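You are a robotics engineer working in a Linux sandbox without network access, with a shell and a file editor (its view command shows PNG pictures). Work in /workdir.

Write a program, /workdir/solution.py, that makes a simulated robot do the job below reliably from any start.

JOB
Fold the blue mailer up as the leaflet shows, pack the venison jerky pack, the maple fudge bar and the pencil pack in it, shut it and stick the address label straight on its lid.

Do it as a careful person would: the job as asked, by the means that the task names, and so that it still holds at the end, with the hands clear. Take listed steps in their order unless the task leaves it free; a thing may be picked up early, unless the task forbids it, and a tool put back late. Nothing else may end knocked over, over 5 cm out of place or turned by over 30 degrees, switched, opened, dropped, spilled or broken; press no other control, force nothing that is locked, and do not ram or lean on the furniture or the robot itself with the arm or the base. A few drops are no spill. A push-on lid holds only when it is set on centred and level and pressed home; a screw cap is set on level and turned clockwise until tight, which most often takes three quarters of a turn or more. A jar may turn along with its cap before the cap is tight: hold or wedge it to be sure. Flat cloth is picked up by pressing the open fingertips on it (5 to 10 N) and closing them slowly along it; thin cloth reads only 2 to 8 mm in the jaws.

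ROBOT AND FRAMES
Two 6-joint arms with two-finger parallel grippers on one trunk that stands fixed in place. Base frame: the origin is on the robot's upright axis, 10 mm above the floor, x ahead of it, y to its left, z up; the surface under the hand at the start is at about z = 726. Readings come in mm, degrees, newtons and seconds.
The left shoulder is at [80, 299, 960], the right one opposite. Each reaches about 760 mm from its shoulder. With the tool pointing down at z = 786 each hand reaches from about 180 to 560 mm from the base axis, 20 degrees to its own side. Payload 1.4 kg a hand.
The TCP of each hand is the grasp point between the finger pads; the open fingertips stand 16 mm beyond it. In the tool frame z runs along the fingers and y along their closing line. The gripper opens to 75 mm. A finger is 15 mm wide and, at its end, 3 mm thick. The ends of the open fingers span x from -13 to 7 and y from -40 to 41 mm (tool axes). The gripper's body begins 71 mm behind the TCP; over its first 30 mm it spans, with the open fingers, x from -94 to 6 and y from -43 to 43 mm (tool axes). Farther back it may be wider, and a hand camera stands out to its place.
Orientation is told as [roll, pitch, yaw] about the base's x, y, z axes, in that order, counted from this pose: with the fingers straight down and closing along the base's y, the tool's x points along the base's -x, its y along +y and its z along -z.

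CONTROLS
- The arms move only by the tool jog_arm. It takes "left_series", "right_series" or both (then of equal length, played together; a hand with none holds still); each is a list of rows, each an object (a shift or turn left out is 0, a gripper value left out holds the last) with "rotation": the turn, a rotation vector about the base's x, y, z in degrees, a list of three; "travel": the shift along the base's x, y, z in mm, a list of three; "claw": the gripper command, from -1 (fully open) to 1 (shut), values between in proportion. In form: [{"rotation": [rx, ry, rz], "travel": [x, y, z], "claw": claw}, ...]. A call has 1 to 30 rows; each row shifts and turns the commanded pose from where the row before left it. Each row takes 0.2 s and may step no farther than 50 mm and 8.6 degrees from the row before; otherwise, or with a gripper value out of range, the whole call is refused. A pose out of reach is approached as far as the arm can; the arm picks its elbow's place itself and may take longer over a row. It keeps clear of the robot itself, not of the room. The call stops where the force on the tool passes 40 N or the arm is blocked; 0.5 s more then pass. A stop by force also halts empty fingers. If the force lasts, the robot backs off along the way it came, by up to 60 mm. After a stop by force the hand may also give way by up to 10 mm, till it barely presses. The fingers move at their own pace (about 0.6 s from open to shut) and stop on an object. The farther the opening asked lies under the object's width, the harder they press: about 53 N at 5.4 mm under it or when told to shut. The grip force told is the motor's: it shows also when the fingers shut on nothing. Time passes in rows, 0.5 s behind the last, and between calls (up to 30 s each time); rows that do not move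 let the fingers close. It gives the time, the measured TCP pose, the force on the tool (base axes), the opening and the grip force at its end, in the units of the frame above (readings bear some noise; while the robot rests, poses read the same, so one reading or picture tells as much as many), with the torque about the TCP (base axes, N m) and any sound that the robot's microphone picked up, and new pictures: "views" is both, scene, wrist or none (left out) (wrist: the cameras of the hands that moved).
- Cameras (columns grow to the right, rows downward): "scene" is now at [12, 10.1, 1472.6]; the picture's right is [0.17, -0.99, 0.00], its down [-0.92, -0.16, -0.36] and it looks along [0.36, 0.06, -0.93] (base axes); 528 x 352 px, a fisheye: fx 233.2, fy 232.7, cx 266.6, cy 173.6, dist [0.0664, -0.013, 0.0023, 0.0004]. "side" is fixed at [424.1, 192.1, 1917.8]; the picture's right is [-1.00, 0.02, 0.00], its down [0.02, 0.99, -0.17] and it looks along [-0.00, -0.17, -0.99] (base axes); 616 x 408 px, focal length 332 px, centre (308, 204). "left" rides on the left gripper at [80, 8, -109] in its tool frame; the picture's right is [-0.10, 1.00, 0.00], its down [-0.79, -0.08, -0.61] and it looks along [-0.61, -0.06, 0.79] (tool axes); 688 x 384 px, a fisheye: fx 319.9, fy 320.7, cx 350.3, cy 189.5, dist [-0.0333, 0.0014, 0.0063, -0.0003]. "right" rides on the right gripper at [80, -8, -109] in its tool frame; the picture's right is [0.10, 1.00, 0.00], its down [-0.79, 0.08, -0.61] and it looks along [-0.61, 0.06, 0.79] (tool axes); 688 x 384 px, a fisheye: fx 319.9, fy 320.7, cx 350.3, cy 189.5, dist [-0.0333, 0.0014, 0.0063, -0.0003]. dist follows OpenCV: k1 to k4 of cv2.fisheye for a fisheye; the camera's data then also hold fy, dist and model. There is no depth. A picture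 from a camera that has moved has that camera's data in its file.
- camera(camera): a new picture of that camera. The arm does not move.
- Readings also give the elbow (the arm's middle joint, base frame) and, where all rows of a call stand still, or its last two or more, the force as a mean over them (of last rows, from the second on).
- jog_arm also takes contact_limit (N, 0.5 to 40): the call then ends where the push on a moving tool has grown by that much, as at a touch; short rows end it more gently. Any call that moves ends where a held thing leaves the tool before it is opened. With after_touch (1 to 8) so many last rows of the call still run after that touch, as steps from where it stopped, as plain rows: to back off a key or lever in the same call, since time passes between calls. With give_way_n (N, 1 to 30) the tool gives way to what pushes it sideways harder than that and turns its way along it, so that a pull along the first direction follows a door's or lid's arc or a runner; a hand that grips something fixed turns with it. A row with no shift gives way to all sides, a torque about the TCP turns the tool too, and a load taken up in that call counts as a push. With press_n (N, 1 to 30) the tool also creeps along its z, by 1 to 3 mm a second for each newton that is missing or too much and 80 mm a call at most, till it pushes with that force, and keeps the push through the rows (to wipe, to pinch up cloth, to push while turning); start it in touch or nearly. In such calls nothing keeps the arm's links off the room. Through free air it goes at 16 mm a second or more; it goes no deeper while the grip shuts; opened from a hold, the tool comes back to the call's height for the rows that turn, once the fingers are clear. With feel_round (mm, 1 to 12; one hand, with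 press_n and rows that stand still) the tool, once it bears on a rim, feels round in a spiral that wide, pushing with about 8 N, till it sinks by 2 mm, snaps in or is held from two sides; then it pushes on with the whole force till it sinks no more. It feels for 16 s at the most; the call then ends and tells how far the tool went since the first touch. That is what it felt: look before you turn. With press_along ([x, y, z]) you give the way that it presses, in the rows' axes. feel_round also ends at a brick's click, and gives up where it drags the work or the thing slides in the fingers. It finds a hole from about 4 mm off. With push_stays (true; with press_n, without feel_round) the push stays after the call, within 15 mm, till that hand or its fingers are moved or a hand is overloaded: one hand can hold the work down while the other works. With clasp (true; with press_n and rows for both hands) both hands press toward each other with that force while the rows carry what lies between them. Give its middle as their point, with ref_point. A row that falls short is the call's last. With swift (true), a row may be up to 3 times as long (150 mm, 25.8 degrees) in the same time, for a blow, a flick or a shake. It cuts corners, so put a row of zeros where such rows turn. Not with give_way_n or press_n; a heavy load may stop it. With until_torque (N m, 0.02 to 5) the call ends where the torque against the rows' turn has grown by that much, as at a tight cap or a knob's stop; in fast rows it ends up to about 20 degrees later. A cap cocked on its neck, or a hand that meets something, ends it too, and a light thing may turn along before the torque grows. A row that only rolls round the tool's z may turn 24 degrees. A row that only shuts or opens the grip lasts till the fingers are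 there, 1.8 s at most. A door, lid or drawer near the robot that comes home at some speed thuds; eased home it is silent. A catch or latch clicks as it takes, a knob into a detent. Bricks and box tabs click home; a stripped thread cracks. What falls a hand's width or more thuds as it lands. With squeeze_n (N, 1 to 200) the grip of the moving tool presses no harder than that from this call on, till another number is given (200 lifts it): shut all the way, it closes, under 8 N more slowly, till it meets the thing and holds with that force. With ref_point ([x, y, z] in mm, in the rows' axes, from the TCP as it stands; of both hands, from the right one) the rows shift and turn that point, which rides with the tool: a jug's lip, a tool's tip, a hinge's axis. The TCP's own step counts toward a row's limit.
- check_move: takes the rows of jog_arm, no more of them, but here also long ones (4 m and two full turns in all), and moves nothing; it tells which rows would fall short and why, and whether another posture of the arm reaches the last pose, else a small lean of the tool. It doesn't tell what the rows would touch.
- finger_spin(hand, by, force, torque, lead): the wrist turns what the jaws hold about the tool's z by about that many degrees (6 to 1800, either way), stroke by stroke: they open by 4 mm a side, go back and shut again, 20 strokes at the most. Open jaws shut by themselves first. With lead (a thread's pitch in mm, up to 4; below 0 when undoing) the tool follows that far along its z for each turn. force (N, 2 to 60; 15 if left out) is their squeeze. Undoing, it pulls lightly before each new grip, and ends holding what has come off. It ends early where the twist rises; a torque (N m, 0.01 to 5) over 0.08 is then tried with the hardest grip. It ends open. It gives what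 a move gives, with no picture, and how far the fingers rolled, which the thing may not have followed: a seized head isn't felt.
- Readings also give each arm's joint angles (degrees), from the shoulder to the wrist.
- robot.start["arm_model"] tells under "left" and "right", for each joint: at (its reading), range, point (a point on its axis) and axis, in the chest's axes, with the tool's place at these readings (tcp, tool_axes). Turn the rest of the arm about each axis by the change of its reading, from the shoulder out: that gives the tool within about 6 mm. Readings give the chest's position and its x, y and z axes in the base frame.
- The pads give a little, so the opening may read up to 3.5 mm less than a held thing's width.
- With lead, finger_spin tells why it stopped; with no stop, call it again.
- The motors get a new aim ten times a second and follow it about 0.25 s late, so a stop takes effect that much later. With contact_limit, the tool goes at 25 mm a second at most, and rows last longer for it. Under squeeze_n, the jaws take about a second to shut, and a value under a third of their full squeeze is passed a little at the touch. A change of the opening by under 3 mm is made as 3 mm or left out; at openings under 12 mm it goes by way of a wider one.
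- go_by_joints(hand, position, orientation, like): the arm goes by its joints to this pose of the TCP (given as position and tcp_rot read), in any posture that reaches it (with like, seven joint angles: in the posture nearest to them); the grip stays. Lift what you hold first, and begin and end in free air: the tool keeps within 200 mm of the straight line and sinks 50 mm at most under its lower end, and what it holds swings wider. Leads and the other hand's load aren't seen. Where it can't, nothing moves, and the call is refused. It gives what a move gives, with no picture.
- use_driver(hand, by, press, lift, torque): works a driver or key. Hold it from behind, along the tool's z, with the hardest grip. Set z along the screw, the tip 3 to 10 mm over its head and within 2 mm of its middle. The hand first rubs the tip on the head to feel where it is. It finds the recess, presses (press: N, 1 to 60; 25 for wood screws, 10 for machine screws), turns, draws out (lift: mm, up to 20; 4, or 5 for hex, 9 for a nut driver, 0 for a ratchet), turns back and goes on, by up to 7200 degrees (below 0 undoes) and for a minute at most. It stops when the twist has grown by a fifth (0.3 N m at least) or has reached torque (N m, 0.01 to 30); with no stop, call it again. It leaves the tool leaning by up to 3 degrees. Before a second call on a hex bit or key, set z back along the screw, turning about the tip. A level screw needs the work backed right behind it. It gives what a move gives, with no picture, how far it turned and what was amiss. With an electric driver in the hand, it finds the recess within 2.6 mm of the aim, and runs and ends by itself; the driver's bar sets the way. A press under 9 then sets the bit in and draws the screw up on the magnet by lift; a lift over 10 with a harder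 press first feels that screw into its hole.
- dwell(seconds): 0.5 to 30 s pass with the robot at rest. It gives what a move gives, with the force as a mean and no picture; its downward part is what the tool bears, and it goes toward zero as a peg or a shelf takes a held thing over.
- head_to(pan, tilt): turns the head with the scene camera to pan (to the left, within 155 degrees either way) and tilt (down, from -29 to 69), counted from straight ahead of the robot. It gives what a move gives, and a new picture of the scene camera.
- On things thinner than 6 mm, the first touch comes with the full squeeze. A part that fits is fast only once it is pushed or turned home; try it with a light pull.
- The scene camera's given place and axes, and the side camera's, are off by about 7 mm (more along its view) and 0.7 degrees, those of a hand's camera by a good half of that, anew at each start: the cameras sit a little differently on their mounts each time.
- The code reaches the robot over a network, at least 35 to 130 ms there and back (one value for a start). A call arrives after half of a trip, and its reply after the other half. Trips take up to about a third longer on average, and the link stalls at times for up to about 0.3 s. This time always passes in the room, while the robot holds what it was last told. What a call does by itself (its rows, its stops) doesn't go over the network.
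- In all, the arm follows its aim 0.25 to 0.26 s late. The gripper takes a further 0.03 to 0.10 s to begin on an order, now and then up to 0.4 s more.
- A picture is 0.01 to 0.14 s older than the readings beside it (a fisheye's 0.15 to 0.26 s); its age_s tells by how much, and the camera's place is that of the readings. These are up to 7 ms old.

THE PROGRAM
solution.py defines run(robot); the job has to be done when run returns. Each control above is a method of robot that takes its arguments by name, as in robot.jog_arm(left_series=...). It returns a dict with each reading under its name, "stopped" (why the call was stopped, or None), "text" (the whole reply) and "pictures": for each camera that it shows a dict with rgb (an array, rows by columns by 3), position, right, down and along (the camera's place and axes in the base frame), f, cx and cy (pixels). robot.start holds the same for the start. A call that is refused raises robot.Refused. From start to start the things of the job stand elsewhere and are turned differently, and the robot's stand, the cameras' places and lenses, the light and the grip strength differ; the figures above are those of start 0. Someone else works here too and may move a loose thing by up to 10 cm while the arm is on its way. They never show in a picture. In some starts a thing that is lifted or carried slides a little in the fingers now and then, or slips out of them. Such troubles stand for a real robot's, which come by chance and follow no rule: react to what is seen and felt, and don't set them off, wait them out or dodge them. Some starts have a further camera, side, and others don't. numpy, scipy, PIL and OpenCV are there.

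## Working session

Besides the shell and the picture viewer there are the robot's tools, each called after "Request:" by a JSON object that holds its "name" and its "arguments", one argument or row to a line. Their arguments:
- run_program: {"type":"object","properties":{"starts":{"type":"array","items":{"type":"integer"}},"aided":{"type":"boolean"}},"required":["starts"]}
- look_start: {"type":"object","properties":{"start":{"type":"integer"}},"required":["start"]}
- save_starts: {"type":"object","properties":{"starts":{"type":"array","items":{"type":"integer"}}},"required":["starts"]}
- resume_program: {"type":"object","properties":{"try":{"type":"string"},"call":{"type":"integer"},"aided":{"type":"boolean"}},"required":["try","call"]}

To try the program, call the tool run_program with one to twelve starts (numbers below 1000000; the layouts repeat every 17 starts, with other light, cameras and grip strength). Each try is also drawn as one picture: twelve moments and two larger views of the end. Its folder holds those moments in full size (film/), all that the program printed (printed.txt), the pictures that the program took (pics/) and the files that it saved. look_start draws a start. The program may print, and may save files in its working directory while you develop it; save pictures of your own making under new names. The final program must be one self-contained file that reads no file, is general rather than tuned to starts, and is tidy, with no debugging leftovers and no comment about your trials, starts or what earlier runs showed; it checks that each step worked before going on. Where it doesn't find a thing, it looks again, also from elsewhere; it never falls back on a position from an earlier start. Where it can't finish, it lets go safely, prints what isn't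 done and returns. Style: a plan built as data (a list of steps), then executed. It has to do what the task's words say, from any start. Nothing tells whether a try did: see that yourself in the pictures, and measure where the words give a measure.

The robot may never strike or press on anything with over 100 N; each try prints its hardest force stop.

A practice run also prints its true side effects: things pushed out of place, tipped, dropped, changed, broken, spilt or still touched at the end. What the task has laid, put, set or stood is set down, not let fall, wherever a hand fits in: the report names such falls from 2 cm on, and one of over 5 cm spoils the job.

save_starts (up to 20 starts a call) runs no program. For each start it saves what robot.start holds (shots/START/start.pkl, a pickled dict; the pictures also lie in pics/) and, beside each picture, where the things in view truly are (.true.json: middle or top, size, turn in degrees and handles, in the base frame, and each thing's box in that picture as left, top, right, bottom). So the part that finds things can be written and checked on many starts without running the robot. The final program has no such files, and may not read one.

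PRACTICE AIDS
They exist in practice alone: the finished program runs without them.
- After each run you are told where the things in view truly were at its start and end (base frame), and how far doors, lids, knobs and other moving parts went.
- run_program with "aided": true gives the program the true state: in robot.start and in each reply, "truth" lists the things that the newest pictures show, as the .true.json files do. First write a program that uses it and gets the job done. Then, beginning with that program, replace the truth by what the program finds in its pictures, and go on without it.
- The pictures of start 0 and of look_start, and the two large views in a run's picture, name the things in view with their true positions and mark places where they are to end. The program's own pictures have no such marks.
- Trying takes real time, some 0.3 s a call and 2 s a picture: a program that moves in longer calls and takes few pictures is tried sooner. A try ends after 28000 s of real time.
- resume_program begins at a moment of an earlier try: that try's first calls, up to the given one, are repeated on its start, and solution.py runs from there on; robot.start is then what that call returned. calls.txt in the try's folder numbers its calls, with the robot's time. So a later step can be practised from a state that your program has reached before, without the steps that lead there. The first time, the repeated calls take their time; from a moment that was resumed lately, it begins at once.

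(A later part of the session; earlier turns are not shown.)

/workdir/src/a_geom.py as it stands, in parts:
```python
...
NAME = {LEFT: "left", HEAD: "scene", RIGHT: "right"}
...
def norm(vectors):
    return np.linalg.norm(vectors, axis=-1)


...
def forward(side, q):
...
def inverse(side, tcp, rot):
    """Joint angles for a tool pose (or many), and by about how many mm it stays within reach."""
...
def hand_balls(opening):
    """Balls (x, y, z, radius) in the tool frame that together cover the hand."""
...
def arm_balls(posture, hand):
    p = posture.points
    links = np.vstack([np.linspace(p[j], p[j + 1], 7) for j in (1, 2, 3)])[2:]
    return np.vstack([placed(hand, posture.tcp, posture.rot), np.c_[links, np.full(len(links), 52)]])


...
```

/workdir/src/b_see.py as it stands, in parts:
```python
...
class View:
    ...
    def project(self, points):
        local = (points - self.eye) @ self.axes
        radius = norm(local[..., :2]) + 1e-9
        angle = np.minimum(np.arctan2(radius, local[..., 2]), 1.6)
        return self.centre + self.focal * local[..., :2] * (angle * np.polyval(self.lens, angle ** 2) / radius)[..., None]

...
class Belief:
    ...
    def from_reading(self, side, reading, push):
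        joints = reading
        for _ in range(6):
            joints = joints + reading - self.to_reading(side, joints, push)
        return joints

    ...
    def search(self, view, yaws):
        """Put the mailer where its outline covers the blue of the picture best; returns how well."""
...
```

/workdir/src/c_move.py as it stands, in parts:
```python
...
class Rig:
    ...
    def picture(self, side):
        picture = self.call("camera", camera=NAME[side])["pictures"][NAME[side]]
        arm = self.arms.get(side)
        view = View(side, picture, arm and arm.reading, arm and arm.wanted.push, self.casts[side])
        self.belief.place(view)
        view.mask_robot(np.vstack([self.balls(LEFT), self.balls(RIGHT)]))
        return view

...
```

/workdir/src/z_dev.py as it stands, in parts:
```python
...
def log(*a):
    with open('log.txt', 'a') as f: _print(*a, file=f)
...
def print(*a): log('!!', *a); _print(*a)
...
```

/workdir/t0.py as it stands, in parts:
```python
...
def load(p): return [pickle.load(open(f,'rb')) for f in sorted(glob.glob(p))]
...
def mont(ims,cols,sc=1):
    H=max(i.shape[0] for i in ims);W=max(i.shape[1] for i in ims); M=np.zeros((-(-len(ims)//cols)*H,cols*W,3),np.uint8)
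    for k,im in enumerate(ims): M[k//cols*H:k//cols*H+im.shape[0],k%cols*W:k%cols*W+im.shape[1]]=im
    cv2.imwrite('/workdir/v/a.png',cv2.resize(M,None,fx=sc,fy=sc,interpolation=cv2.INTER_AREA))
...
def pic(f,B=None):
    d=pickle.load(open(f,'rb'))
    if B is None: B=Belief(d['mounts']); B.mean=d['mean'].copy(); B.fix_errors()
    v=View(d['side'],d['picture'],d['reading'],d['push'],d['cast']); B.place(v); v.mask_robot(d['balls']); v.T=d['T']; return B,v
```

Request:
{"name": "run_program", "arguments": {
  "starts": [0,4,5],
  "aided": true
}}

```text
start 0: the program ran to its end; ended at 140 s after 89 calls; force stops 0; side effects: none; picture: runs/061_start0/film.png
truly, at the start (base frame, mm): blue mailer middle [344.0, 66.0, 727.0], turned -126.0 degrees; venison jerky pack middle [338.0, 408.0, 737.0], turned -72.0 degrees; blue mailer inside top [347.0, 64.0, 728.0], turned -126.0 degrees; maple fudge bar middle [415.0, 430.0, 737.0], turned -74.0 degrees; pencil pack middle [492.0, 452.0, 737.0], turned -76.0 degrees; address label middle [300.0, -380.0, 801.0], turned -94.0 degrees; blue mailer left front ear middle [338.0, 220.0, 727.0], turned to -0.0 degrees (shut 90.0, open 0.0); blue mailer right outer wall middle [265.0, -43.0, 727.0], turned to -0.0 degrees (shut 90.0, open 0.0); blue mailer right wall top middle [241.0, -75.0, 727.0], turned to 0.0 degrees (shut 90.0, open 0.0); blue mailer right front ear middle [196.0, 23.0, 727.0], turned to -0.0 degrees (shut 90.0, open 0.0); blue mailer left wall top middle [446.0, 208.0, 727.0], turned to 0.0 degrees (shut 90.0, open 0.0); blue mailer left outer wall middle [422.0, 176.0, 727.0], turned to -0.0 degrees (shut 90.0, open 0.0); blue mailer right inner wall middle [218.0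, -107.0, 727.0], turned to 0.0 degrees (shut 90.0, open 0.0); blue mailer right back ear middle [349.0, -87.0, 727.0], turned to 0.0 degrees (shut 90.0, open 0.0); blue mailer left inner wall middle [469.0, 240.0, 727.0], turned to 0.0 degrees (shut 90.0, open 0.0); treat tray middle [415.0, 430.0, 730.0], turned -74.0 degrees
truly, at the end (base frame, mm): blue mailer middle [413.0, 38.0, 727.0], turned -130.0 degrees; venison jerky pack middle [338.0, 408.0, 737.0], turned -72.0 degrees; blue mailer inside top [416.0, 35.0, 729.0], turned -130.0 degrees; maple fudge bar middle [415.0, 430.0, 737.0], turned -74.0 degrees; pencil pack middle [492.0, 452.0, 737.0], turned -76.0 degrees; address label middle [300.0, -380.0, 801.0], turned -94.0 degrees; blue mailer right back ear middle [408.0, -116.0, 727.0], turned to 0.0 degrees (shut 90.0, open 0.0); blue mailer left front ear middle [418.0, 191.0, 727.0], turned to 0.0 degrees (shut 90.0, open 0.0); blue mailer right outer wall middle [327.0, -66.0, 727.0], turned to 0.0 degrees (shut 90.0, open 0.0); blue mailer right wall top middle [301.0, -97.0, 727.0], turned to 0.0 degrees (shut 90.0, open 0.0); blue mailer right inner wall middle [276.0, -127.0, 727.0], turned to 0.0 degrees (shut 90.0, open 0.0); blue mailer right lid wing middle [485.0, -171.0, 727.0], turned to 0.0 degrees (shut 90.0, open 0.0); blue mailer front wall middle [340.0, 99.0, 727.0], turned to 0.0 degrees (shut 90.0, open 0.0); blue mailer left outer wall middle [499.0, 142.0, 727.0], turned to -0.0 degrees (shut 90.0, open 0.0); blue mailer back wall middle [486.0, -23.0, 727.0], turned to -0.0 degrees (shut 90.0, open 0.0); blue mailer left wall top middle [525.0, 172.0, 727.0], turned to 0.1 degrees (shut 90.0, open 0.0)
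truly, parts that move: blue mailer left front ear turns from 90 (shut) to 0 (open) degrees: -0 at the start, -0 to -0 on the way, 0 at the end; blue mailer right outer wall turns from 90 (shut) to 0 (open) degrees: -0 at the start, -0 to -0 on the way, 0 at the end; blue mailer right wall top turns from 90 (shut) to 0 (open) degrees: 0 at the start, 0 to 0 on the way, 0 at the end; blue mailer right front ear turns from 90 (shut) to 0 (open) degrees: -0 at the start, -0 to -0 on the way, 0 at the end; blue mailer left wall top turns from 90 (shut) to 0 (open) degrees: 0 at the start, 0 to 0.1 on the way, 0.1 at the end; blue mailer left outer wall turns from 90 (shut) to 0 (open) degrees: -0 at the start, -0 to -0 on the way, -0 at the end; blue mailer right inner wall turns from 90 (shut) to 0 (open) degrees: 0 at the start, 0 to 0 on the way, 0 at the end; blue mailer right back ear turns from 90 (shut) to 0 (open) degrees: 0 at the start, 0 to 0 on the way, 0 at the end
lift the front wall's edge: a pose was out of reach
lift the front wall's edge: a pose was out of reach

start 4: the program ran to its end; ended at 296 s after 161 calls; force stops 0; side effects: none; picture: runs/061_start4/film.png
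truly, at the start (base frame, mm): blue mailer middle [418.0, 33.0, 743.0], turned -85.0 degrees; venison jerky pack middle [652.0, 446.0, 753.0], turned 113.0 degrees; blue mailer inside top [422.0, 34.0, 744.0], turned -85.0 degrees; maple fudge bar middle [577.0, 417.0, 753.0], turned 111.0 degrees; pencil pack middle [502.0, 389.0, 753.0], turned 109.0 degrees; address label middle [393.0, -334.0, 816.0], turned -126.0 degrees; blue mailer right front ear middle [334.0, -96.0, 743.0], turned to -0.0 degrees (shut 90.0, open 0.0); blue mailer front wall middle [323.0, 25.0, 743.0], turned to -0.0 degrees (shut 90.0, open 0.0); blue mailer right outer wall middle [429.0, -101.0, 743.0], turned to -0.0 degrees (shut 90.0, open 0.0); blue mailer right wall top middle [432.0, -141.0, 743.0], turned to 0.0 degrees (shut 90.0, open 0.0); blue mailer left front ear middle [314.0, 146.0, 743.0], turned to -0.0 degrees (shut 90.0, open 0.0); blue mailer right inner wall middle [435.0, -180.0, 743.0], turned to 0.0 degrees (shut 90.0, open 0.0); blue mailer right back ear middle [522.0, -80.0, 743.0], turned to 0.0 degrees (shut 90.0, open 0.0); blue mailer left outer wall middle [407.0, 168.0, 743.0], turned to -0.0 degrees (shut 90.0, open 0.0); blue mailer back wall middle [513.0, 41.0, 743.0], turned to -0.0 degrees (shut 90.0, open 0.0); blue mailer left wall top middle [403.0, 207.0, 743.0], turned to 0.0 degrees (shut 90.0, open 0.0)
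truly, at the end (base frame, mm): blue mailer middle [377.0, -11.0, 743.0], turned -90.0 degrees; venison jerky pack middle [652.0, 446.0, 753.0], turned 113.0 degrees; blue mailer inside top [381.0, -11.0, 744.0], turned -90.0 degrees; maple fudge bar middle [577.0, 417.0, 753.0], turned 111.0 degrees; pencil pack middle [502.0, 389.0, 753.0], turned 109.0 degrees; address label middle [393.0, -334.0, 816.0], turned -126.0 degrees; blue mailer right front ear middle [345.0, -110.0, 778.0], turned to 82.5 degrees (shut 90.0, open 0.0); blue mailer left front ear middle [345.0, 86.0, 778.0], turned to 83.8 degrees (shut 90.0, open 0.0); blue mailer left wall top middle [377.0, 164.0, 743.0], turned to 0.1 degrees (shut 90.0, open 0.0); blue mailer right wall top middle [377.0, -186.0, 743.0], turned to 0.1 degrees (shut 90.0, open 0.0); blue mailer right outer wall middle [377.0, -146.0, 743.0], turned to 0.0 degrees (shut 90.0, open 0.0); blue mailer left outer wall middle [377.0, 124.0, 743.0], turned to -0.0 degrees (shut 90.0, open 0.0); blue mailer left inner wall middle [377.0, 203.0, 743.0], turned to -0.0 degrees (shut 90.0, open 0.0); blue mailer right inner wall middle [377.0, -225.0, 743.0], turned to -0.0 degrees (shut 90.0, open 0.0); blue mailer front wall middle [318.0, -11.0, 779.0], turned to 90.4 degrees (shut 90.0, open 0.0); blue mailer right back ear middle [471.0, -133.0, 743.0], turned to 0.1 degrees (shut 90.0, open 0.0)
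truly, parts that move: blue mailer right front ear turns from 90 (shut) to 0 (open) degrees: -0 at the start, -73.2 to 142 on the way, 82.5 at the end; blue mailer front wall turns from 90 (shut) to 0 (open) degrees: -0 at the start, -0 to 159.8 on the way, 90.4 at the end; blue mailer right outer wall turns from 90 (shut) to 0 (open) degrees: -0 at the start, -0 to 0.1 on the way, 0 at the end; blue mailer right wall top turns from 90 (shut) to 0 (open) degrees: 0 at the start, 0 to 0.1 on the way, 0.1 at the end; blue mailer left front ear turns from 90 (shut) to 0 (open) degrees: -0 at the start, -73.2 to 144 on the way, 83.8 at the end; blue mailer right inner wall turns from 90 (shut) to 0 (open) degrees: 0 at the start, 0 to 0 on the way, -0 at the end; blue mailer right back ear turns from 90 (shut) to 0 (open) degrees: 0 at the start, 0 to 0.1 on the way, 0.1 at the end; blue mailer left outer wall turns from 90 (shut) to 0 (open) degrees: -0 at the start, -0 to -0 on the way, -0 at the end

start 5: the program ran to its end; ended at 222 s after 126 calls; force stops 2, the hardest at 48 N; side effects: none; picture: runs/061_start5/film.png
truly, at the start (base frame, mm): blue mailer middle [339.0, -25.0, 742.0], turned -73.0 degrees; venison jerky pack middle [483.0, 369.0, 752.0], turned -4.0 degrees; blue mailer inside top [343.0, -23.0, 743.0], turned -73.0 degrees; maple fudge bar middle [492.0, 448.0, 752.0], turned -6.0 degrees; pencil pack middle [500.0, 528.0, 752.0], turned -8.0 degrees; address label middle [428.0, -342.0, 815.0], turned -65.0 degrees; blue mailer front wall middle [248.0, -52.0, 742.0], turned to 0.0 degrees (shut 90.0, open 0.0); blue mailer right front ear middle [284.0, -168.0, 742.0], turned to -0.0 degrees (shut 90.0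, open 0.0); blue mailer left front ear middle [213.0, 64.0, 742.0], turned to -0.0 degrees (shut 90.0, open 0.0); blue mailer right outer wall middle [378.0, -154.0, 742.0], turned to -0.0 degrees (shut 90.0, open 0.0); blue mailer left outer wall middle [299.0, 104.0, 742.0], turned to -0.0 degrees (shut 90.0, open 0.0); blue mailer back wall middle [430.0, 3.0, 742.0], turned to -0.0 degrees (shut 90.0, open 0.0); blue mailer right wall top middle [390.0, -192.0, 742.0], turned to 0.0 degrees (shut 90.0, open 0.0); blue mailer right back ear middle [464.0, -113.0, 742.0], turned to 0.0 degrees (shut 90.0, open 0.0); blue mailer left wall top middle [288.0, 143.0, 742.0], turned to 0.0 degrees (shut 90.0, open 0.0); blue mailer right inner wall middle [401.0, -229.0, 742.0], turned to 0.0 degrees (shut 90.0, open 0.0)
truly, at the end (base frame, mm): blue mailer middle [353.0, 8.0, 742.0], turned -81.0 degrees; venison jerky pack middle [483.0, 369.0, 752.0], turned -4.0 degrees; blue mailer inside top [357.0, 9.0, 743.0], turned -81.0 degrees; maple fudge bar middle [492.0, 448.0, 752.0], turned -6.0 degrees; pencil pack middle [500.0, 528.0, 752.0], turned -8.0 degrees; address label middle [428.0, -342.0, 815.0], turned -65.0 degrees; blue mailer right front ear middle [330.0, -106.0, 779.0], turned to 58.6 degrees (shut 90.0, open 0.0); blue mailer left front ear middle [256.0, 110.0, 775.0], turned to -37.7 degrees (shut 90.0, open 0.0); blue mailer left wall top middle [325.0, 181.0, 742.0], turned to 0.1 degrees (shut 90.0, open 0.0); blue mailer left inner wall middle [318.0, 220.0, 742.0], turned to -0.0 degrees (shut 90.0, open 0.0); blue mailer left outer wall middle [331.0, 142.0, 742.0], turned to 0.1 degrees (shut 90.0, open 0.0); blue mailer right wall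 top middle [381.0, -164.0, 742.0], turned to 0.0 degrees (shut 90.0, open 0.0); blue mailer right outer wall middle [375.0, -125.0, 742.0], turned to -0.0 degrees (shut 90.0, open 0.0); blue mailer right inner wall middle [387.0, -203.0, 742.0], turned to -0.0 degrees (shut 90.0, open 0.0); blue mailer front wall middle [290.0, -2.0, 778.0], turned to 83.0 degrees (shut 90.0, open 0.0); blue mailer left back ear middle [426.0, 143.0, 742.0], turned to 0.1 degrees (shut 90.0, open 0.0)
truly, parts that move: blue mailer front wall turns from 90 (shut) to 0 (open) degrees: 0 at the start, 0 to 158.8 on the way, 83 at the end; blue mailer right front ear turns from 90 (shut) to 0 (open) degrees: -0 at the start, -69.9 to 139.8 on the way, 58.6 at the end; blue mailer left front ear turns from 90 (shut) to 0 (open) degrees: -0 at the start, -69.9 to -0 on the way, -37.7 at the end; blue mailer right outer wall turns from 90 (shut) to 0 (open) degrees: -0 at the start, -0 to -0 on the way, -0 at the end; blue mailer left outer wall turns from 90 (shut) to 0 (open) degrees: -0 at the start, -0 to 0.1 on the way, 0.1 at the end; blue mailer back wall turns from 90 (shut) to 0 (open) degrees: -0 at the start, -0.1 to -0 on the way, -0 at the end; blue mailer right wall top turns from 90 (shut) to 0 (open) degrees: 0 at the start, 0 to 0.1 on the way, 0 at the end; blue mailer right back ear turns from 90 (shut) to 0 (open) degrees: 0 at the start, 0 to 0 on the way, 0 at the end
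fold the right front ear in: stopped in row 26 (left hand): the force on the tool passed its limit at 48 N (the readings are from after the stop) (forearm on the other arm); the commanded pose is now the measured one
fold the right front ear in: a pose was out of reach
fold the right front ear in: stopped in row 8 (left hand): the force on the tool passed its limit at 48 N (the readings are from after the stop); the commanded pose is now the measured one
```

```bash
cd /workdir; head -30 runs/061_start0/log.txt | cut -c1-250; echo; cat runs/061_start4/log.txt | cut -c1-130 | sed 's/  */ /g' | head -120
```

```text
== 0 find the blank and learn the arms' errors  call 0 t0
   63 inspect 0.97 [ 341.    68.1  723.9 -125.3] err [-3.   2.1 -2.1  0.7]  fit 0.96
== 1 lift the front wall's edge  call 63 t101
   drag to [408.1  35.8 723.9] -129
   67 peek [ 341.4   67.3  723.9 -125.4] err [-2.6  1.3 -2.1  0.6]  fit 0.91
   68 t110 l [-150.9   -1.     8.7] err [-0.9 -1.   0.7] F [0.1 0.2 1.8] g 0.0
   68 t110 r [ 71.6 165.7   6.9] err [ 1.6  0.7 -1.1] F [-0.8  0.3  1.9] g 0.0
      69 blue[413, 38, 727] y-130 t0
   69 t116 l [-169.3   98.4    1.1] err [-5.3  3.  -6.9] F [-0.9  5.7  5.7] g 0.0
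   69 t116 r [ 65.9 244.6   0.8] err [-1.7  0.8 -7.2] F [-1.7  4.9  6.7] g 0.0
   70 t117 l [-168.3   93.9   42.2] err [ -4.3  -1.5 -10.8] F [ 0.5  0.5 -1.4] g 0.0
   70 t117 r [ 67.3 243.1  39.9] err [ -0.3  -0.7 -13.1] F [ 1.3 -0.2 -2.3] g 0.0
   77 inspect 0.97 [ 410.6   40.5  723.9 -129.1] err [-2.4  2.5 -2.1  0.9]  fit 0.96
   spare 41 lying 28
      78 ['right hand out of reach, approached as far as the arm can: row 8 (row 8: the arm would meet the other arm; short by 23.0 mm and 3.0 degrees)']
!! lift the front wall's edge: a pose was out of reach
   83 inspect 0.97 [ 410.9   40.2  723.9 -129.2] err [-2.1  2.2 -2.1  0.8]  fit 0.96
== 1 lift the front wall's edge  call 83 t133
   spare 42 lying 27
      84 ['right hand out of reach, approached as far as the arm can: row 7 (row 7: the arm would meet the other arm; short by 22.0 mm and 3.0 degrees)']
!! lift the front wall's edge: a pose was out of reach
   89 inspect 0.97 [ 410.9   40.1  723.9 -129.2] err [-2.1  2.1 -2.1  0.8]  fit 0.96
== 1 lift the front wall's edge  call 89 t139
halt

== 0 find the blank and learn the arms' errors call 0 t0
 63 inspect 0.95 [416.2 33.5 740. -85.1] err [-1.8 0.5 -2. -0.1] fit 0.98
== 1 lift the front wall's edge call 63 t96
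 drag to [373.3 -12. 740. ] -91
 67 peek [416.3 32.4 740. -85.2] err [-1.7 -0.6 -2. -0.2] fit 0.92
 68 t106 l [-149.7 -0.4 7.4] err [ 0.3 -0.4 -0.6] F [-1.6 -0.5 2.6] g 0.0
 68 t106 r [151. -0.5 8.2] err [ 1. -0.5 0.2] F [ 0.4 -0.5 2.3] g 0.0
 69 blue[377, -8, 743] y-90 t0
 69 t112 l [-97.5 -37.5 1.6] err [ 3.5 -1.6 -6.4] F [-0.2 -4. 3.6] g 0.0
 69 t112 r [192.7 -66.2 0.6] err [-4.2 5. -7.4] F [ 1.1 -1.3 7.1] g 0.0
 70 t113 l [-101.7 -36.2 44.4] err [-0.7 -0.2 -8.6] F [ 0.2 0.2 -1.9] g 0.0
 70 t113 r [196.5 -70.1 42.8] err [ -0.4 1. -10.2] F [-0.1 0.7 -1.7] g 0.0
 77 inspect 0.95 [375.6 -7. 740. -90.2] err [-1.4 1. -2. -0.2] fit 0.99
 spare 23 lying 32
 79 peek [375.8 -5.8 740. -90.4] err [-1.2 2.2 -2. -0.4] fit 0.81
 80 t126 r [ 56.6 -62.2 1.6] err [ 1.6 -1.2 -0.9] F [-2. -2.1 22.8] g 74.8
 81 t128 r [ 55.9 -58.6 2.1] err [ 0.9 0.4 -0.4] F [-0.9 -3.8 24.6] g 69.6
 82 fw=37
 82 t134 r [ 57.7 -59.2 2.4] err [ 2.7 -0.2 -0.1] F [-0.1 -1.5 19.6] g 69.3
 83 fw=14
 83 t137 r [ 56.2 -64.8 52.5] err [ 1.2 0.2 -0. ] F [ 0.4 0.6 -2. ] g 75.1
 88 inspect 0.95 [375.5 -7.1 740. -90.3] err [-1.5 0.9 -2. -0.3] fit 0.99
== 2 fold the front wall up call 88 t141
 spare 23 lying 32
 92 peek [374.7 -7.6 740. -90.4] err [-2.3 0.4 -2. -0.4] fit 0.91
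 93 t150 l [-34.9 43.6 0.3] err [ 0.1 -1.4 -2.7] F [-2.9 -1.7 30.2] g 0.0
 94 fw=73
 94 t153 r [ 57.7 -78.3 61. ] err [ 2.7 -18.3 2.5] F [ 2. -7. 2.6] g 75.1
 95 fw=160 rfe=-73 lfe=-73
 96 t161 r [54.3 -2.9 23.1] err [-0.7 0.1 2.9] F [ 2.2 -1.4 11.7] g 75.1
 97 fw=92 rfe=-40 lfe=-40
 97 t163 r [ 54.1 -74. 109.5] err [-0.9 1. -0.5] F [-0.2 1.1 -2.3] g 75.1
 98 blue[378, -8, 743] y-90 t0
 98 t165 l [-33.7 43.8 82.8] err [ 1.3 -1.2 -0.2] F [-0.6 0.6 -3.1] g 0.0
 103 inspect 0.92 [376.5 -8.2 740. -90.3] err [-1.5 -0.2 -2. -0.3] fit 0.95
== 3 fold the right front ear in call 103 t172
 spare 25 lying 31
 107 peek [375. -7.7 740. -90.3] err [-3. 0.3 -2. -0.3] fit 0.92
 108 t184 l [-60.7 24.5 0.4] err [-0.7 -0.5 -2.6] F [-1.7 0.5 30.8] g 0.0
 109 t185 r [123.6 -80.2 43.8] err [ 1.9 -0.3 -1.2] F [-0.2 -0.9 2.5] g 74.5
 110 blue[377, -8, 743] y-91 t0 rfe=-2 fw=97
 110 t187 r [132.3 -51.9 44. ] err [ 3.1 -1.9 -1. ] F [ 0.5 -2.3 1.2] g 13.9
 111 rfe=12 fw=90
 111 t189 r [130.4 -50.5 43.4] err [ 1.2 -0.5 -1.6] F [-0.7 2.4 0.3] g 2.6
 112 t190 r [130.4 -50.5 43.4] err [ 1.2 -0.5 -1.6] F [-1.4 2.7 0.3] g 2.6
 113 rfe=142
 114 t201 r [ 64.4 -34.6 43.6] err [-2.3 2.1 -1.4] F [-1.8 1.3 0.7] g 2.6
 115 blue[378, -8, 743] y-91 t0 rfe=83
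 115 t204 r [ 96.8 -18.7 109.7] err [ 1.8 3.6 -0.3] F [ 0.1 0.6 -1.8] g 20.0
 116 t206 l [-61.1 24.7 83.3] err [-1.1 -0.3 0.3] F [ 0.3 0.9 -2.3] g 0.0
 121 inspect 0.93 [376.4 -8.1 740. -90.4] err [-1.6 -0.1 -2. 0.6] fit 0.97
== 4 fold the left front ear in call 121 t213
 spare 20 lying 31
 125 peek [375.4 -8.3 740. -90.4] err [-2.6 -0.3 -2. 0.6] fit 0.92
 126 t224 r [59.8 26.2 0.1] err [-0.2 1.2 -2.9] F [ 1.5 -0.3 29.6] g 0.0
 127 t226 l [-122.1 -80.6 43.6] err [-0.3 0.8 -1.4] F [-0.4 -0.4 2.5] g 75.1
 128 blue[376, -9, 743] y-90 t0 lfe=4 fw=92
 128 t227 l [-131.7 -52.7 43.7] err [-2.4 -1.1 -1.3] F [-0.1 -3.2 1.1] g 13.9
 129 lfe=13 fw=90
 129 t229 l [-130.9 -51.5 44. ] err [-1.6 0.1 -1. ] F [-0.5 0.2 1.4] g 2.6
 130 t230 l [-130.9 -51.5 44. ] err [-1.6 0.1 -1. ] F [0.7 0.2 1.6] g 2.6
 131 lfe=144
 132 t241 l [-62.7 -37.3 43.9] err [ 4. 1. -1.1] F [3.7 3.1 3.6] g 2.6
 133 lfe=84
 133 t245 l [-97. -22.4 109.5] err [-2. 1.5 -0.5] F [-0.2 -0.2 -1.3] g 20.0
 134 blue[377, -9, 743] y-90 t0
 134 t247 r [59.7 26.2 82.6] err [-0.3 1.2 -0.4] F [ 0.5 0.2 -2.5] g 0.0
 139 inspect 0.94 [375.5 -8.5 740. -89.7] err [-1.5 0.5 -2. 0.3] fit 0.99
== 5 lift the right back ear's edge call 139 t253
 spare 65 lying 31
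 141 peek [373.7 -8.3 740. -89.6] err [-3.3 0.7 -2. 0.4] fit 0.89
 142 t259 r [89.3 87.9 0.4] err [ 3.3 2.9 -2.1] F [ 0.8 -2.5 25.3] g 69.9
 143 blue[377, -10, 743] y-90 t0
 143 t261 r [86.8 87.8 0.7] err [ 2.8 2.8 -1.8] F [ 0.7 -2.2 25.1] g 65.0
 144 t267 r [81.9 88.2 -1.2] err [-2.1 3.2 -3.7] F [-0.1 -1.1 17.8] g 53.1
 145 t270 r [88.4 87.5 52.3] err [-1.6 2.5 -0.2] F [-1. 0.4 -2. ] g 75.1
 150 inspect 0.94 [375.8 -10.3 740. -89.9] err [-1.2 -0.3 -2. 0.1] fit 0.98
== 5 lift the right back ear's edge call 150 t274
 spare 66 lying 29
 152 peek [373.8 -9.8 740. -89.7] err [-3.2 0.2 -2. 0.3] fit 0.90
 153 t280 r [87.9 87.4 0.4] err [ 1.9 2.4 -2.1] F [-0.7 -2. 25. ] g 69.6
 154 blue[377, -11, 743] y-90 t0
 154 t282 r [86.9 87.7 0.5] err [ 2.9 2.7 -2. ] F [ 0.1 -1.5 25.2] g 67.6
 155 t288 r [79.4 87.8 -1.4] err [-4.6 2.8 -3.9] F [-0.1 -1.2 16.7] g 51.3
 156 t291 r [89.5 87.3 51.8] err [-0.5 2.3 -0.7] F [-0.7 0.6 -1.7] g 75.1
 161 inspect 0.94 [375.9 -11.8 740. -89.9] err [-1.1 -0.8 -2. 0.1] fit 0.98
== 5 lift the right back ear's edge call 161 t296
halt
```

```bash
cd /workdir; cat > lg.sh <<'EOF'
#!/bin/bash
# lg.sh RUN_N first_step last_step [brief]
f=runs/${1/_/_start}/log.txt
awk -v a=$2 -v b=$3 '/^==/{on=($2>=a && $2<=b)} on' $f | sed -E 's/ +/ /g; s/\[ /[/g; s/\. /.0 /g; s/ \]/]/g; s/approached as far as the arm can: //' | { if [ -n "$4" ]; then grep -v ' err \[.*F \['; else cat; fi; } | cut -c1-230
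EOF
chmod +x lg.sh; ./lg.sh 061_5 1 3 b
```

```text
== 1 lift the front wall's edge call 63 t98
 drag to [360.2 15.5 739.8] -83
 67 peek [338.1 -24.1 739.8 -72.9] err [-0.9 0.9 -1.2 0.1] fit 0.87
 69 blue[353, 9, 742] y-81 t0
 77 inspect 0.96 [352.8 10.2 739.8 -81.0] err [-0.2 1.2 -1.2 0.0] fit 0.98
 spare 9 lying 33
 79 peek [353.0 13.2 739.8 -81.0] err [0.0 4.2 -1.2 0.0] fit 0.78
 81 blue[351, 9, 742] y-81 t0
 82 fw=37
 83 fw=13
 88 inspect 0.96 [351.0 9.2 739.8 -81.1] err [-0.0 0.2 -1.2 -0.1] fit 0.98
== 2 fold the front wall up call 88 t141
 spare 5 lying 33
 92 peek [350.9 10.8 739.8 -81.4] err [-0.1 1.8 -1.2 -0.4] fit 0.89
 94 fw=68
 95 fw=159 rfe=-70 lfe=-70
 97 fw=92 rfe=-38 lfe=-38
 103 inspect 0.92 [351.6 9.2 739.8 -81.1] err [0.6 0.2 -1.2 -0.1] fit 0.96
== 3 fold the right front ear in call 103 t173
 spare 38 lying 32
 107 peek [350.6 10.1 739.8 -81.1] err [-0.4 1.1 -1.2 -0.1] fit 0.91
 109 blue[351, 8, 742] y-81 t0
 110 blue[351, 9, 742] y-81 t0 rfe=-4 fw=96
 111 rfe=12 fw=89
 113 blue[352, 8, 742] y-81 t0 rfe=140 ['stopped in row 26 (left hand): the force on the tool passed its limit at 48 N (the readings are from after the stop) (forearm on the other arm); the commanded p']
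!! fold the right front ear in: stopped in row 26 (left hand): the force on the tool passed its limit at 48 N (the readings are from after the stop) (forearm on the other arm); the commanded pose is now the measured one
 114 blue[353, 8, 742] y-81 t0 ['left hand out of reach, row 1 (row 1: the arm would meet the other arm; short by 12.0 mm and 2.0 degrees)']
!! fold the right front ear in: a pose was out of reach
== 3 fold the right front ear in call 114 t198
 spare 37 lying 33
 115 rfe=59 fw=83
 118 peek [351.7 10.3 739.8 -80.6] err [-1.3 2.3 -1.2 0.4] rfe -38/59 fit 0.79
 119 ['stopped in row 8 (left hand): the force on the tool passed its limit at 48 N (the readings are from after the stop); the commanded pose is now the measured one']
!! fold the right front ear in: stopped in row 8 (left hand): the force on the tool passed its limit at 48 N (the readings are from after the stop); the commanded pose is now the measured one
 126 inspect 0.93 [352.9 9.2 739.8 -80.7] err [-0.1 1.2 -1.2 0.3] rfe -21/59 fit 0.91
== 3 fold the right front ear in call 126 t221
halt
```

```bash
cd /workdir; cat > t9.py <<'EOF'
from t0 import *
P=pickle.load(open('runs/060_start12/probe.pkl','rb')); D=[]
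for l,r,ol,orr,d,txt in P:
    m=re.search(r'\(row (\d+): the arm would meet the other arm; short by ([\d.]+)',txt)
    if not m: continue
    k=int(m[1]); p=l[0]+d*(0.13+0.03*(k-1.5))
    D.append((forward(-1,inverse(-1,p,l[1])[0]),forward(1,inverse(1,*r)[0]),ol,orr))
def balls(a,s,o,L,rack):
    h=hand_balls(round(o))
    if not rack: h=h[h[:,2]!=-84]
    return np.vstack([arm_balls(a,h),[*(a.points[4]-s*a.axes[4]*L),34]])
for rack in (0,1):
  for L in (0,50,60,70,80,90):
    c=[]
    for a,b,ol,orr in D:
        A,B=balls(a,-1,ol,L,rack),balls(b,1,orr,L,rack); c.append((cdist(A[:,:3],B[:,:3])-B[:,3]-A[:,3:]).min())
    print(rack,L,np.percentile(c,[0,25,50,75,90,97,100]))
ims=[]
for f in sorted(glob.glob('runs/061_start4/p*_s.pkl'))[3:4]:
    B,v=pic(f); sc=5; im=cv2.resize(np.uint8(255*(v.picture['rgb'][:,:,::-1]/255)**0.6),None,fx=sc,fy=sc,interpolation=cv2.INTER_CUBIC)
    for s,k in ((-1,-1),(1,1)):
        _,w=pic(f[:-9]+'%03d_%s.pkl'%(int(f[-9:-6])+k,NAME[s][0])); a=forward(s,B.from_reading(s,w.reading,w.push)); A=balls(a,s,0,70,0)[-12:]
        for b in A: cv2.circle(im,tuple(np.int32((v.project(b[:3])+.5)*sc)),int(b[3]/norm(b[:3]-v.eye)*233*sc),(0,0,255),1)
    ims.append(im[200:1000,600:2000])
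mont(ims,1,0.8)
EOF
python3 t9.py
```

```text
0 0 [-38.91 -22.81 -11.22   0.44  10.87  27.02  45.99]
0 50 [-38.91 -22.81 -12.6   -1.14   7.85  15.7   27.89]
0 60 [-38.91 -23.06 -14.04  -2.92   3.29   9.07  16.21]
0 70 [-38.91 -24.04 -16.36  -8.02  -2.27   0.56   4.56]
0 80 [-41.63 -24.71 -18.35 -13.5   -8.54  -4.94  -2.05]
0 90 [-50.75 -27.13 -23.46 -18.17 -13.91  -9.95  -6.27]
1 0 [-38.91 -23.06 -15.4   -2.38   4.87  10.03  20.03]
1 50 [-38.91 -23.06 -16.48  -4.15   3.85   9.37  13.81]
1 60 [-38.91 -23.77 -16.68  -4.69   2.22   7.17  12.16]
1 70 [-38.91 -24.43 -17.62  -8.63  -3.61   0.56   4.56]
1 80 [-41.63 -24.84 -19.04 -14.9   -9.46  -6.17  -2.05]
1 90 [-50.75 -27.13 -23.75 -19.03 -14.92 -11.22  -6.27]
```

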